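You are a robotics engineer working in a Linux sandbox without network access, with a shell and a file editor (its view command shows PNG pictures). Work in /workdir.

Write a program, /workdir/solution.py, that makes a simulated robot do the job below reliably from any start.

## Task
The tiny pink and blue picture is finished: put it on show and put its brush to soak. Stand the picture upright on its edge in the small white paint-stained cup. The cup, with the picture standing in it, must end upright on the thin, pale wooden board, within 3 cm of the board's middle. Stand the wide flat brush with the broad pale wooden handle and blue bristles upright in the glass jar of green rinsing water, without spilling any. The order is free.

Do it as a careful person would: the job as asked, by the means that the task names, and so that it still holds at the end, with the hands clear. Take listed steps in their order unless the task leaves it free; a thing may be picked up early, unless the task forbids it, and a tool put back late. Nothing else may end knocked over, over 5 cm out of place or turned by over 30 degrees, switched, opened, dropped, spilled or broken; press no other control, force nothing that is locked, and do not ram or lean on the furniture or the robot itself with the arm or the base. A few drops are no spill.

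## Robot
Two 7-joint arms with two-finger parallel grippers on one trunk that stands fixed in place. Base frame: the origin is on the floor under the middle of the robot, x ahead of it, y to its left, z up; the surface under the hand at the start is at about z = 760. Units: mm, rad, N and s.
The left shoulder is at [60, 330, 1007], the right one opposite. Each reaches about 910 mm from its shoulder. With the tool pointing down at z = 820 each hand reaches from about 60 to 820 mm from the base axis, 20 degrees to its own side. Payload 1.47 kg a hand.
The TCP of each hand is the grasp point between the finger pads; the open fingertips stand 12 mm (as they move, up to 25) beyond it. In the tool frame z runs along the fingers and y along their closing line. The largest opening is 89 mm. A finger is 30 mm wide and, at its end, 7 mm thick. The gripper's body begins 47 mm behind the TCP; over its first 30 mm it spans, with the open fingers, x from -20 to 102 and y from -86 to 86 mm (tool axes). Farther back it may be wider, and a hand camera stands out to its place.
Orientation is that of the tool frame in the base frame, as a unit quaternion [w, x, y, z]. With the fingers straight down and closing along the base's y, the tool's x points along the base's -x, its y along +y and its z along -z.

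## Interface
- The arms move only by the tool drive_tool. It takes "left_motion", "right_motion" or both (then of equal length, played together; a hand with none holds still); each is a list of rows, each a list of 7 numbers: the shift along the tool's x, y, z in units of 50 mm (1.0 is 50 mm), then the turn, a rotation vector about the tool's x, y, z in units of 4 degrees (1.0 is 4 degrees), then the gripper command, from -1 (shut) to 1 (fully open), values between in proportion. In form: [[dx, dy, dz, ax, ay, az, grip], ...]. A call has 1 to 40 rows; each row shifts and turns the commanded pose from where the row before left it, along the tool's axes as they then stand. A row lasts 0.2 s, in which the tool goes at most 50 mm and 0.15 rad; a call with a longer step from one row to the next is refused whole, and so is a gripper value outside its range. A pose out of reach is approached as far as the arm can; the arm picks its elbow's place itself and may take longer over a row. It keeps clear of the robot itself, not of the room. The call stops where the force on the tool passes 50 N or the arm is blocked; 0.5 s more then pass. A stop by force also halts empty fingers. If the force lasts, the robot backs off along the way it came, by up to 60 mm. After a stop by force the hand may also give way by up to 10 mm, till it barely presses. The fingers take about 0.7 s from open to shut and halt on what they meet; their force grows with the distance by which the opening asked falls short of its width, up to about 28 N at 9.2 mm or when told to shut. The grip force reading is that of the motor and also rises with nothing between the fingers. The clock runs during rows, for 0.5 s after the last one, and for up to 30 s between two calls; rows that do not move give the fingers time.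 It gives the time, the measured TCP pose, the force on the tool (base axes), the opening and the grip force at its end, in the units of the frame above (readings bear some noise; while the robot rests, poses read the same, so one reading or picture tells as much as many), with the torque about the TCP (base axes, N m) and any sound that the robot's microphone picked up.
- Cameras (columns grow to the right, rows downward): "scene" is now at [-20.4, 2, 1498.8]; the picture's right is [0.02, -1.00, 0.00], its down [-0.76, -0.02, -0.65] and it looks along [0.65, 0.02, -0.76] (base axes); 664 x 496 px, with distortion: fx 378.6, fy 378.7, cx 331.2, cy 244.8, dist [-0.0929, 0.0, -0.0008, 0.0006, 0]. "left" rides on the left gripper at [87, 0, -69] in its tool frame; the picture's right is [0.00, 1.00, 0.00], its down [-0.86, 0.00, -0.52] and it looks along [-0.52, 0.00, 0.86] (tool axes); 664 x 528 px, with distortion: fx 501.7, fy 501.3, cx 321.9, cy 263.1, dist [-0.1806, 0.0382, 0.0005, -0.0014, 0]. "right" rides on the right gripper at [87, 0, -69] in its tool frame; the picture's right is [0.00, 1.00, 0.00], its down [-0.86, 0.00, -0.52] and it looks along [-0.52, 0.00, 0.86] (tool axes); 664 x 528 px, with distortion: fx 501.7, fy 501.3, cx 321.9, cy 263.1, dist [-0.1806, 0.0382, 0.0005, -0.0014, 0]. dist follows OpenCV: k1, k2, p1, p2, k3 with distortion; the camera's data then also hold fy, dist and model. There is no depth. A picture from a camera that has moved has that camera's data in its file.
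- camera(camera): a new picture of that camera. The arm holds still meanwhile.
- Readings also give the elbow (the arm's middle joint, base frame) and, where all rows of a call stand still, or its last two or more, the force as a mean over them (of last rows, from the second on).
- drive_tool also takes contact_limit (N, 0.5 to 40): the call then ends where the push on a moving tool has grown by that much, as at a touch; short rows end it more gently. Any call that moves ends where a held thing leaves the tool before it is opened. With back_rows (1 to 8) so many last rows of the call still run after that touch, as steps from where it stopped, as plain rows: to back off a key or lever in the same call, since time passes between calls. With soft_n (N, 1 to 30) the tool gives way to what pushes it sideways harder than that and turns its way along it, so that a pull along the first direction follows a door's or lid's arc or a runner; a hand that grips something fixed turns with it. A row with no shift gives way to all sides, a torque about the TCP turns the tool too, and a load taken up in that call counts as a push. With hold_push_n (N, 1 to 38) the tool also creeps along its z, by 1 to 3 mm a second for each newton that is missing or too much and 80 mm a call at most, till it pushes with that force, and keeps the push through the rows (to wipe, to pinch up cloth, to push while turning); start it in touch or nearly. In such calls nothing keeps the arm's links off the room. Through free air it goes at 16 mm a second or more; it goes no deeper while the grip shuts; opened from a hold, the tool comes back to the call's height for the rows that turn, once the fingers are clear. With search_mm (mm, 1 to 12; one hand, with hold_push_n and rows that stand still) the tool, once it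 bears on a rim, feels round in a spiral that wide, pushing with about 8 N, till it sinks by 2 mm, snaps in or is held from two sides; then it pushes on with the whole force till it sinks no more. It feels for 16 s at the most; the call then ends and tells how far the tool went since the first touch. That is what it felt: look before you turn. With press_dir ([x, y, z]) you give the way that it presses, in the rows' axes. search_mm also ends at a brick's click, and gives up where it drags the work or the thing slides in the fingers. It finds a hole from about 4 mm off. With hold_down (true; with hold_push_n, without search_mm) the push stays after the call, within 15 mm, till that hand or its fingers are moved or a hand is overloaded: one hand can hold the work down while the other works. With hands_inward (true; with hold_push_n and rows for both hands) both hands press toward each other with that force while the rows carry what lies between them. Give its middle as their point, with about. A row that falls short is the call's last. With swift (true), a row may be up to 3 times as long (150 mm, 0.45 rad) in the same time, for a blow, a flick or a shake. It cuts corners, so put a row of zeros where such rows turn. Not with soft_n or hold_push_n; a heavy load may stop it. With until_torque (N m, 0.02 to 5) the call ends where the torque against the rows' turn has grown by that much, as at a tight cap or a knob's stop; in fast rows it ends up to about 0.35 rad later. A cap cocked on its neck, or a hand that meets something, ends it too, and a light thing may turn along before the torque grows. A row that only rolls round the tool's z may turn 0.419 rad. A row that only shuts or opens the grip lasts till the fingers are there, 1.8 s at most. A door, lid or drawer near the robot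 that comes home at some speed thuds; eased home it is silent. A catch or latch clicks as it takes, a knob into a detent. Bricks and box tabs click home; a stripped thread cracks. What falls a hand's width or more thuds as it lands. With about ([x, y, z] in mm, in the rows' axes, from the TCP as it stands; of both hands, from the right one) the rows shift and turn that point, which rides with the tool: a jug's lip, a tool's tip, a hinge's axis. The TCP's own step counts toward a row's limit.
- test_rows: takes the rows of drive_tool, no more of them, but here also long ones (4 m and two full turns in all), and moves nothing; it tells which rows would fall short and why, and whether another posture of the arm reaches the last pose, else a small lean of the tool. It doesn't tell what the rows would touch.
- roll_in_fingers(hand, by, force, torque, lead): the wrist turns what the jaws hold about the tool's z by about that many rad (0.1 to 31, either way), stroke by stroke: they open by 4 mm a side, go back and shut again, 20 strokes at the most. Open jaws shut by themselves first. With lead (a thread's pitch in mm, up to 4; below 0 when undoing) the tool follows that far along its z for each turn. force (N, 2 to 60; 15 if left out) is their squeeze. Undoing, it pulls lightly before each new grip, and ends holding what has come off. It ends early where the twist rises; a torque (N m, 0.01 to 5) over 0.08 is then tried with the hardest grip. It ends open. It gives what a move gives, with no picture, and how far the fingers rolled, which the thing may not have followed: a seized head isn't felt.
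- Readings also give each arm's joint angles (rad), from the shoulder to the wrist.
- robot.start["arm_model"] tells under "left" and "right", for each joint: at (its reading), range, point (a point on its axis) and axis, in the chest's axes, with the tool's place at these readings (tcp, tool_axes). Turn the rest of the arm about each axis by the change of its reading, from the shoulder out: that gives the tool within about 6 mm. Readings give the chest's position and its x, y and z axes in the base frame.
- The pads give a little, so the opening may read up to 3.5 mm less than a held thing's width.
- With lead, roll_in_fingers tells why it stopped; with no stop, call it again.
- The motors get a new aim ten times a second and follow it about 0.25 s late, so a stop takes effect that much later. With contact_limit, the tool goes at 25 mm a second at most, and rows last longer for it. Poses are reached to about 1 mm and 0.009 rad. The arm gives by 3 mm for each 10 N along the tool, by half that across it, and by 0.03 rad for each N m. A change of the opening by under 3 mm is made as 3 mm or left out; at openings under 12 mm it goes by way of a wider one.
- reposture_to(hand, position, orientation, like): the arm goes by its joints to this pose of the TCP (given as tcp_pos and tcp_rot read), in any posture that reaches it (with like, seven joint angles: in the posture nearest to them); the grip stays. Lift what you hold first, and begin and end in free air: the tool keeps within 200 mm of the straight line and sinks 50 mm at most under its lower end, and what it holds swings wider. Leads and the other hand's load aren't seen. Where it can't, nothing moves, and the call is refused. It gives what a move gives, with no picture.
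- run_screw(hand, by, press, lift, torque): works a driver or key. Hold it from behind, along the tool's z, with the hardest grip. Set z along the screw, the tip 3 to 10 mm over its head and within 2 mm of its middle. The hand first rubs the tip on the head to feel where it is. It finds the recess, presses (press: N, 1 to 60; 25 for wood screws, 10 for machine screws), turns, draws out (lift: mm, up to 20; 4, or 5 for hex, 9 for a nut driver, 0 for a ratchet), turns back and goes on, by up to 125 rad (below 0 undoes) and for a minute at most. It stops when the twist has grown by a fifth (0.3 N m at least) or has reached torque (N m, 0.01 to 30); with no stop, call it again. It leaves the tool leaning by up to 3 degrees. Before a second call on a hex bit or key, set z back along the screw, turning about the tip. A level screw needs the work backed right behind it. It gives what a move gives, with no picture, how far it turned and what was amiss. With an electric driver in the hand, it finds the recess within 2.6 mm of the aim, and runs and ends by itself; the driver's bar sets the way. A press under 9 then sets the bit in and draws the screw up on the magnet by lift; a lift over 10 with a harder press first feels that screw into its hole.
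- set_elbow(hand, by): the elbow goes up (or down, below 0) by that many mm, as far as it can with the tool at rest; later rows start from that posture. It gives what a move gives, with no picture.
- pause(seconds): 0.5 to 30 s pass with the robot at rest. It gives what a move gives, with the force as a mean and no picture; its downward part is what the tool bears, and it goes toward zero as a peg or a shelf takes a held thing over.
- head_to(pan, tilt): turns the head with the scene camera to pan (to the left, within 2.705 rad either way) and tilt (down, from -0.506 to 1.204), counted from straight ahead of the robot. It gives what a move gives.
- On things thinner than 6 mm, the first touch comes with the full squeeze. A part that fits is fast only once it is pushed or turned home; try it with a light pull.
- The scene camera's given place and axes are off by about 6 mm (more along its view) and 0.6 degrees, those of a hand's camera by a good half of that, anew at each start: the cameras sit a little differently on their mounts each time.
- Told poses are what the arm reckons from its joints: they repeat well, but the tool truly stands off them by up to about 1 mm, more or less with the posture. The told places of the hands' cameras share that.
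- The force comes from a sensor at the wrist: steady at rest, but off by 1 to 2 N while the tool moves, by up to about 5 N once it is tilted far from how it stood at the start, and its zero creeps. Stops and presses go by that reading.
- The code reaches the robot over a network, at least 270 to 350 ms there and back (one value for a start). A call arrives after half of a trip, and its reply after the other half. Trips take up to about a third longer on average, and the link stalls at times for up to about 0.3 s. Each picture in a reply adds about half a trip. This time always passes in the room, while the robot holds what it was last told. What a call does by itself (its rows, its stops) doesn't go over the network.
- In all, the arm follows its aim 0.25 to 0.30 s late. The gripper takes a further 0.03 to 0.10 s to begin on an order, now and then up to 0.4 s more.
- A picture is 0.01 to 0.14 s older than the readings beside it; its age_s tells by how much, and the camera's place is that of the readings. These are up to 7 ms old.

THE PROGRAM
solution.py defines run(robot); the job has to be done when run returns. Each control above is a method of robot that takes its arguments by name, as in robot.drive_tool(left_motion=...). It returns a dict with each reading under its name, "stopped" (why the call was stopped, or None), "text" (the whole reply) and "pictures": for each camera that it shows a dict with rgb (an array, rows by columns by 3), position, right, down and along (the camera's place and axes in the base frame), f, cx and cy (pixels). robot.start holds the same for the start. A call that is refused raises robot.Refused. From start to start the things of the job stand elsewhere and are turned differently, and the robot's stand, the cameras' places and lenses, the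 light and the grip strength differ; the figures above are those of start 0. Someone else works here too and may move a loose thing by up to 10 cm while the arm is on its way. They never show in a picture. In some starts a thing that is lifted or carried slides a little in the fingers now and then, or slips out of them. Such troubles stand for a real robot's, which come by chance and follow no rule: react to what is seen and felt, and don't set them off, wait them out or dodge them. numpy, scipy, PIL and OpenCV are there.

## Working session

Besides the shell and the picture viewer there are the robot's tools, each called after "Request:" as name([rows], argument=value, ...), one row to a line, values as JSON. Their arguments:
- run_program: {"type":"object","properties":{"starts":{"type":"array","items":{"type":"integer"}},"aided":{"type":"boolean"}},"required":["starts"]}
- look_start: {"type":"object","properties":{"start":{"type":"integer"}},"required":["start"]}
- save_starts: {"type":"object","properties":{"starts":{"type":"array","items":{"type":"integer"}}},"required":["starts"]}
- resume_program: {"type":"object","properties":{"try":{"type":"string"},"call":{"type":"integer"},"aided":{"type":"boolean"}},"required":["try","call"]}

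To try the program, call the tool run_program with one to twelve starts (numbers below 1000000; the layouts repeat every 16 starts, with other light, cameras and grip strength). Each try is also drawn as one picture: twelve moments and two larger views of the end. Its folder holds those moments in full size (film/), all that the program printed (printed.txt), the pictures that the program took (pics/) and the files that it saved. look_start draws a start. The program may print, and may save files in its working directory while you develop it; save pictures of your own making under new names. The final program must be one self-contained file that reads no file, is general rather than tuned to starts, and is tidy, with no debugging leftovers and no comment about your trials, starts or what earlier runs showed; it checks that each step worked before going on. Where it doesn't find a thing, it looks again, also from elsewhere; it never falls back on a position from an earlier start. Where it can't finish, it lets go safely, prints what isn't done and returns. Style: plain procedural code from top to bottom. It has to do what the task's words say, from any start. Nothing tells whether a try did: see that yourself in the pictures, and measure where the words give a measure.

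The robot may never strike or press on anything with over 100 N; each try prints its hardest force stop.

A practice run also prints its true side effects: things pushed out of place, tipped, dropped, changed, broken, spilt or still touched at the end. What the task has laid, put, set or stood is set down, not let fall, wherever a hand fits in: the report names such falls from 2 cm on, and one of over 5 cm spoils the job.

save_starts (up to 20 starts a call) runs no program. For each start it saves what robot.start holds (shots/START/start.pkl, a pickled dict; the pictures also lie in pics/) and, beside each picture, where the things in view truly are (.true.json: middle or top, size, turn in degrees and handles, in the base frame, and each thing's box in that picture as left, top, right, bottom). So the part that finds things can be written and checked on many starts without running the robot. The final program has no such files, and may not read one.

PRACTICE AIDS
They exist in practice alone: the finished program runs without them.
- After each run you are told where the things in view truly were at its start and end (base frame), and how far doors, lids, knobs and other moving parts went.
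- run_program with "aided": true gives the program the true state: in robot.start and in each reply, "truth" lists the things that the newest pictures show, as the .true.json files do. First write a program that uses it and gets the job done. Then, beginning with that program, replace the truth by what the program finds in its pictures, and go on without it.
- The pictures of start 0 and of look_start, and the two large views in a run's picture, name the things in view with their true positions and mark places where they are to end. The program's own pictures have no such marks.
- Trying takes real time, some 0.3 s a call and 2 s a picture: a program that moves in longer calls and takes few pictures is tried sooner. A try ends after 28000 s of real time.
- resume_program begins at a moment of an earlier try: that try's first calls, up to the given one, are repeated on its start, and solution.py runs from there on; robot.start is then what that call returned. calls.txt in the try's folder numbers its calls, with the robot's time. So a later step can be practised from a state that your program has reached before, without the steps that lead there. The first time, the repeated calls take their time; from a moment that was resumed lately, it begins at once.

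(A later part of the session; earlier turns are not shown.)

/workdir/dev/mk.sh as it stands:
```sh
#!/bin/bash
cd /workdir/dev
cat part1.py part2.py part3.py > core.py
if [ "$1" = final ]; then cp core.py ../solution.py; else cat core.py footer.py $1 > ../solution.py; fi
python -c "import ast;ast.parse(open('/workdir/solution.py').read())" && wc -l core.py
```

View /workdir/runs/033_start145/film.png

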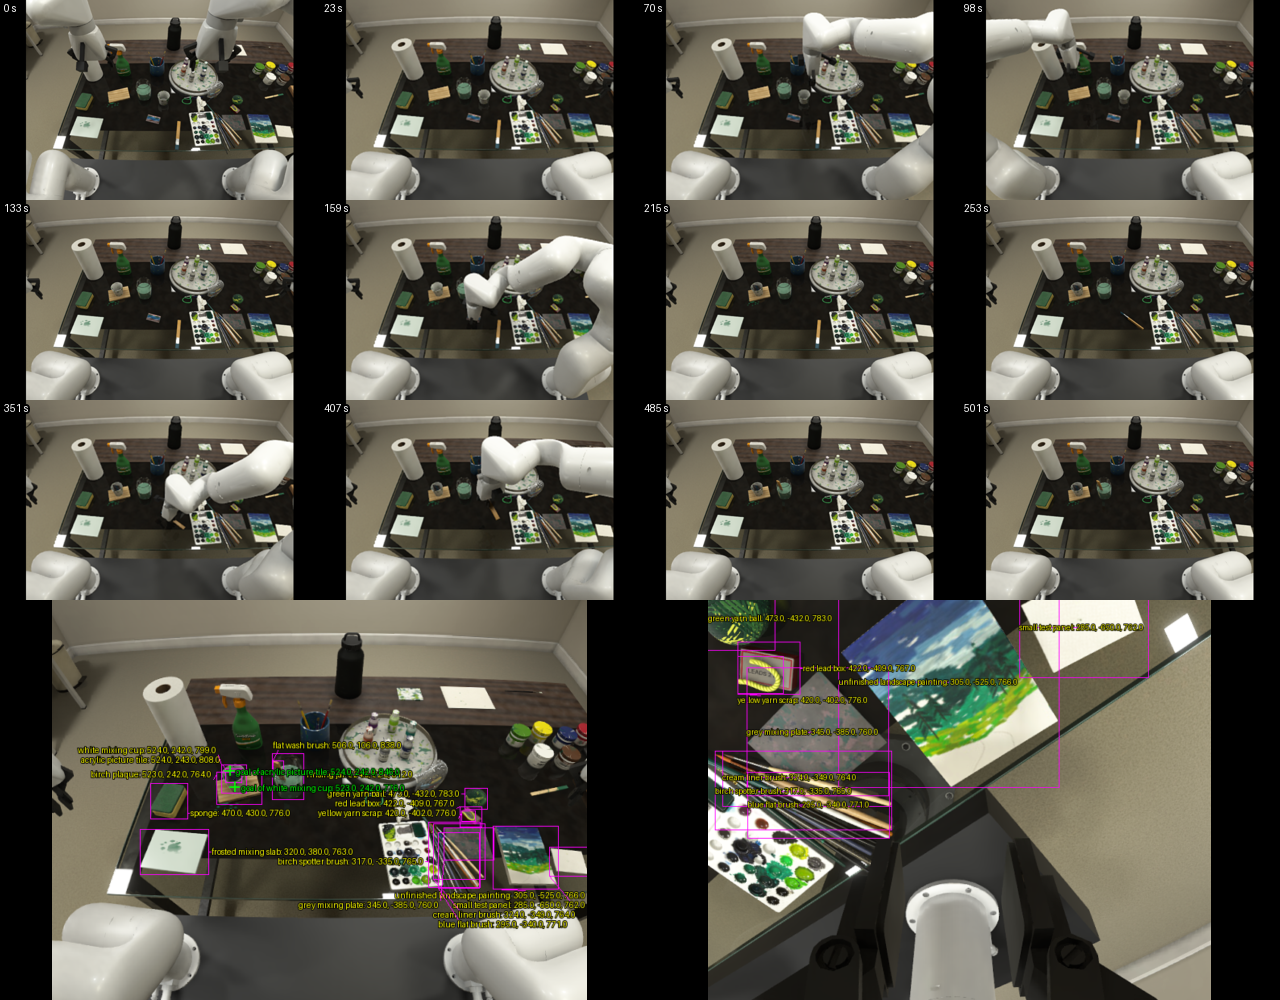

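```bash
cd /workdir/dev; sed -n 175,215p ../runs/033_start139/log.txt | cut -c1-170; echo; grep -n "PIC 2[7-9]\|PIC 3[0-9]\|PIC 4[0-4]\|find brush\|find fallen\|truth\|!!" ../runs/033_start143/log.txt | sed -n 14,90p | cut -c1-150; cat pv.py
```

```text
109   PIC 30 scene survey/look_over
      truth brush [280.0, -77.0, 763.0] tilt 0 yaw -83.0
      sfind board score 0.57 [549.4, -7.3, 769.6, 77] err [-8.6, 5.7, 0.6] next 0.14
      sfind cup score 0.34 [553.3, -4.7, 829.3, 0] err [-7.7, 5.3, 0.3] 
      sfind brush score 0.00 None  
110 267.0 survey/locate/close_look R [262.7, -121.4, 1019.7] w 32.0 0.0 F [-0.5, -0.1, 0.5] q7 0.056 E [-21.0, -441.0, 1271.0]  
111   PIC 31 right survey/locate/close_look
      find brush score 0.29 [278.8, -78.5, 766.0, 277] err [-1.2, -1.5, -0.0] 
112 269.1 survey/locate/close_look R [284.8, -177.8, 1020.0] w 32.0 0.1 F [-0.8, 0.0, 0.5] q7 -0.068 E [-40.0, -455.0, 1258.0]  
113   PIC 32 right survey/locate/close_look
      find brush score 0.19 [278.6, -77.3, 766.0, 277] err [-1.4, -0.3, -0.0] 
114 271.5 survey/locate/close_look R [206.0, -100.6, 1020.0] w 32.0 0.0 F [-0.1, 0.0, 0.3] q7 0.18 E [-31.0, -455.0, 1261.0]  
115   PIC 33 right survey/locate/close_look
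      find brush score 0.18 [278.0, -76.7, 766.0, 277] err [-2.0, 0.3, -0.0] 
116 273.5 survey/locate/close_look R [224.8, -160.8, 1020.1] w 32.0 0.2 F [-0.3, -0.1, 0.3] q7 0.056 E [-56.0, -481.0, 1236.0]  
117   PIC 34 right survey/locate/close_look
      find brush score 0.00 None  
      sfind brush score 1.00 [273.3, -72.9, 766.5, 277] err [-6.7, 4.1, 0.5] 
118 276.6 survey/locate/close_look R [289.3, -53.1, 1020.1] w 32.0 0.1 F [-0.4, -0.1, 0.2] q7 0.012 E [22.0, -385.0, 1297.0]  
119   PIC 35 right survey/locate/close_look
      find brush score 0.86 [278.7, -76.6, 765.8, 277] err [-1.3, 0.4, -0.2] 
      sfind jar score 0.79 [589.6, 159.1, 815.9, 0] err [-8.4, 6.1, -0.1] 
      plan_flat ('brush',) namespace(hand='right', reverse=0, offset=5, camera_up=0)
120 281.7 pick_flat/close_look R [282.0, -101.7, 955.2] w 32.0 0.0 F [-0.4, -0.1, 0.3] q7 2.121 E [-39.0, -368.0, 1285.0]  
121   PIC 36 right pick_flat/close_look
      find brush score 1.00 [279.3, -77.0, 765.8, 277] err [-0.7, -0.0, -0.2] 
122 283.6 pick_flat/move R [280.2, -81.8, 925.9] w 32.0 0.1 F [0.1, 0.1, 0.6] q7 2.162 E [-20.0, -355.0, 1293.0]  
123 285.5 pick_flat/move R [279.8, -82.4, 830.4] w 32.0 0.2 F [-0.5, -0.1, 0.5] q7 2.19 E [32.0, -322.0, 1303.0]  
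124   PIC 37 right pick_flat/confirm
      find brush score 1.00 [279.0, -76.9, 765.2, 277] err [-1.0, 0.1, -0.8] 
125 288.4 pick_flat/feel R [280.7, -81.1, 795.8] w 32.0 0.1 F [-0.3, -0.3, 0.6] q7 2.232 E [64.0, -305.0, 1304.0]  
126 291.3 pick_flat/feel R [279.8, -80.9, 784.7] w 32.0 0.1 F [-0.3, -0.3, 1.1] q7 2.255 E [75.0, -299.0, 1303.0] TOUCH 
127 292.6 pick_flat/move R [279.4, -82.2, 785.8] w 32.0 0.1 F [-0.4, -0.2, 0.5] q7 2.246 E [74.0, -300.0, 1303.0]  
128 294.0 pick_flat/grip/set_fingers R [279.3, -82.3, 785.8] w 16.4 27.9 F [-0.5, -0.1, 0.5] q7 2.246 E [74.0, -300.0, 1303.0]  
      plan_handover (array([279.58883426, -81.85575154, 765.21224024]),) [400.   0. 945.]
129 298.2 pick_flat/move R [278.6, -82.1, 954.2] w 16.4 28.0 F [-0.6, -0.2, 0.5] q7 2.145 E [-32.0, -358.0, 1289.0]  
130 300.6 hand_over/move R [400.1, -19.8, 944.8] w 16.4 27.7 F [-0.5, -0.4, 0.7] q7 1.274 E [62.0, -335.0, 1305.0]  
131 303.9 hand_over/move L [398.5, 89.3, 1022.6] w 32.0 0.0 F [0.8, 0.5, -0.6] q7 0.229 E [51.0, 479.0, 1265.0]  
132 307.2 hand_over/feel L [400.1, 47.7, 980.2] w 32.0 0.1 F [0.5, 0.0, -0.4] q7 0.119 E [86.0, 452.0, 1277.0]  
133 308.7 hand_over/grip/set_fingers L [400.1, 47.8, 980.0] w 5.6 27.0 F [0.6, 0.6, -0.2] q7 0.12 E [86.0, 452.0, 1277.0]  
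134 310.1 hand_over/release/set_fingers R [399.8, -19.8, 945.0] w 35.2 0.1 F [-0.7, -0.5, 0.8] q7 1.276 E [62.0, -335.0, 1305.0]  

68:      truth cup [491.0, -82.0, 790.0] tilt 0 yaw 122.0
77:!! Setback: the cup has been moved
82:      sfind brush score 1.00 [444.0, -15.6, 766.7, 253] err [11.0, 5.4, 0.7] 
102:      truth cup [371.0, 168.0, 806.0] tilt 0 yaw 138.0
109:      truth cup [371.0, 168.0, 799.0] tilt 0 yaw 137.0
112:      sfind brush score 1.00 [444.2, -15.7, 766.4, 253] err [11.2, 5.3, 0.4] 
125:      sfind brush score 1.00 [443.9, -15.6, 766.9, 253] err [10.9, 5.4, 0.9] 
134:78   PIC 27 right pick_flat/confirm
143:!! Setback: the tile has slipped in the right hand
146:87   PIC 28 scene survey/look_over
147:      truth tile [432.0, -89.0, 766.0] tilt 6 yaw -32.0
150:      sfind brush score 0.00 None  
152:89   PIC 29 right survey/locate/close_look
153:      find brush score 0.00 None  
155:91   PIC 30 right survey/locate/close_look
156:      find brush score 0.00 None  
158:93   PIC 31 right survey/locate/close_look
159:      find brush score 0.00 None  
161:95   PIC 32 right survey/locate/close_look
162:      find brush score 0.00 None  
163:      sfind brush score 0.00 None  
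166:98   PIC 33 left survey/locate/leads
167:      find brush score 0.00 None  
170:101   PIC 34 right survey/locate/leads
171:      find brush score 0.00 None  
174:104   PIC 35 left survey/locate/leads
175:      find brush score 0.00 None  
177:106   PIC 36 left survey/locate/leads
178:      find brush score 0.12 [432.5, -20.6, 766.1, 253] err [-0.5, 0.4, 0.1] 
181:109   PIC 37 right survey/locate/close_look
182:      find brush score 0.00 None  
184:111   PIC 38 right survey/locate/close_look
185:      find brush score 0.00 None  
187:113   PIC 39 right survey/locate/close_look
188:      find brush score 0.00 None  
190:115   PIC 40 right survey/locate/close_look
191:      find brush score 0.00 None  
193:117   PIC 41 right survey/locate/leads
194:      find brush score 0.00 None  
197:120   PIC 42 left survey/locate/leads
198:      find brush score 0.00 None  
202:123   PIC 43 right survey/locate/close_look
207:125   PIC 44 right pick_flat/close_look
228:      truth tile [359.0, 145.0, 920.0] tilt 90 yaw -117.0
229:      truth brush [431.0, -18.0, 763.0] tilt 0 yaw -98.0
234:      truth tile [371.0, 168.0, 882.0] tilt 90 yaw -117.0
239:      truth tile [372.0, 169.0, 851.0] tilt 90 yaw -117.0
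248:      truth tile [372.0, 169.0, 808.0] tilt 90 yaw -118.0
251:      sfind brush score 1.00 [442.1, -12.7, 766.0, 263] err [11.1, 5.3, 0.0] 
254:      find brush score 1.00 [430.1, -17.3, 765.9, 263] err [-0.9, 0.7, -0.1] 
265:      sfind brush score 1.00 [442.1, -12.1, 766.1, 263] err [11.1, 5.9, 0.1] 
270:      find brush score 1.00 [430.2, -18.5, 766.4, 262] err [-0.8, -0.5, 0.4] 
274:      find brush score 0.81 [429.5, -17.6, 766.1, 262] err [-1.5, 0.4, 0.1] 
292:      truth brush [530.0, 137.0, 967.0] tilt 101 yaw -18.0
297:      truth brush [553.0, 156.0, 954.0] tilt 101 yaw -20.0
302:      truth brush [553.0, 156.0, 923.0] tilt 101 yaw -18.0
310:      truth brush [544.0, 160.0, 838.0] tilt 102 yaw -20.0
348:!! Done: the picture stands in the cup on the board, and the brush in the jar.
from common import *
import sys
d=sys.argv[1]; R=runpics('../runs/'+d if not d.startswith('/') else d)
idx=[int(a) for a in sys.argv[2].split(',')]
cols=int(sys.argv[3]) if len(sys.argv)>3 else 4
sheet([loadpic(R[i][0])['rgb'] for i in idx],'m1.png',cols=cols,w=min(664,1600//cols),labels=[f"{i} {R[i][1]['cam']} {R[i][1]['tag']}" for i in idx])
```

```bash
cd /workdir/dev; python pv.py 033_start139 29,30,31,33,34,35 3; cp m1.png m139.png; python pv.py 033_start143 28,29,36,44 2; cp m1.png m143.png
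```

```text
(no output)
```

View /workdir/dev/m139.png

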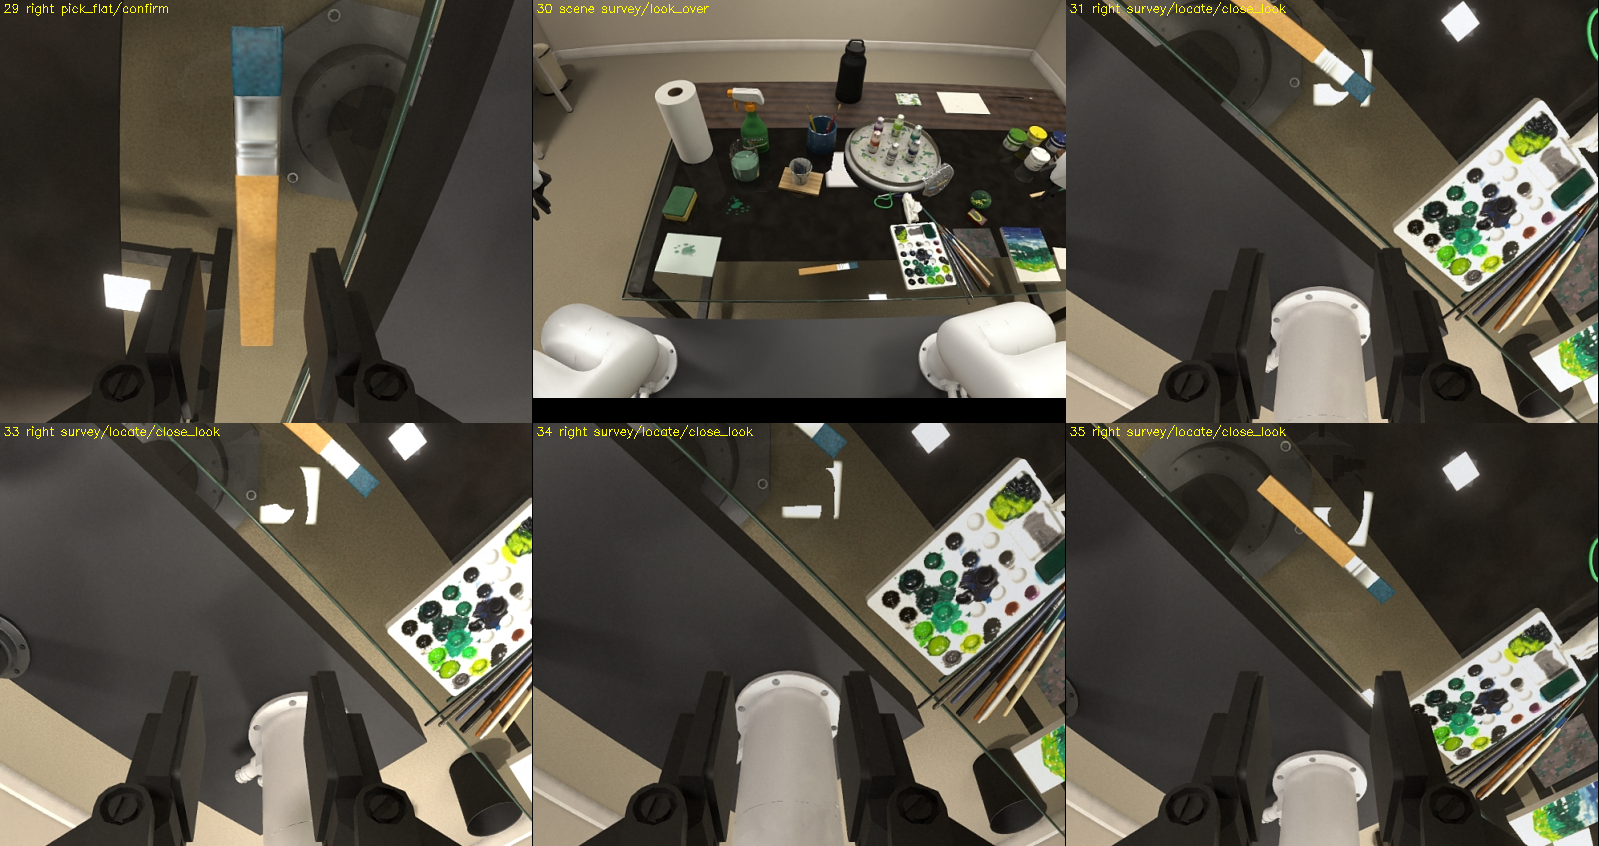

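View /workdir/dev/m143.png

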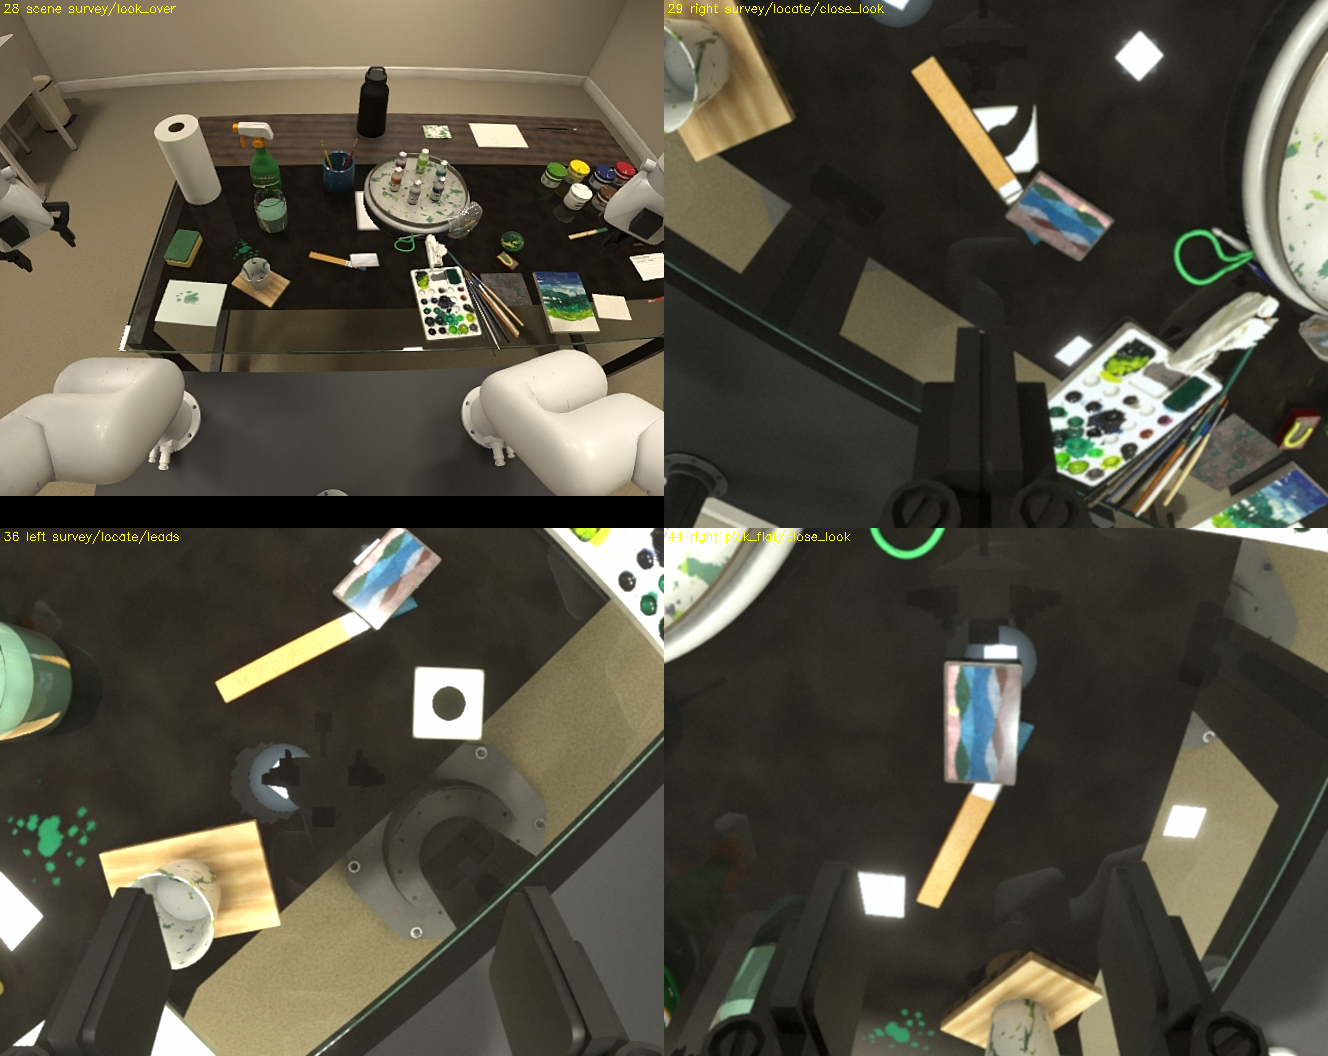

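```bash
cd /workdir/dev; ./mk.sh final; awk 'length>120' ../solution.py; python -m pyflakes ../solution.py 2>&1 | head; grep -n "truth\|open(\|print(" ../solution.py; mkdir -p old/v33; cp part*.py ../solution.py old/v33/
```

```text
959 core.py
python3.13: No module named pyflakes
874:        print("Setback:", setback)
928:            print("Setback:", setback)
957:        print(f"Not done: the {name} does not stand {'on' if name == 'cup' else 'in'} the {GOALS[name]}.")
959:        print("Done: the picture stands in the cup on the board, and the brush in the jar.")
```

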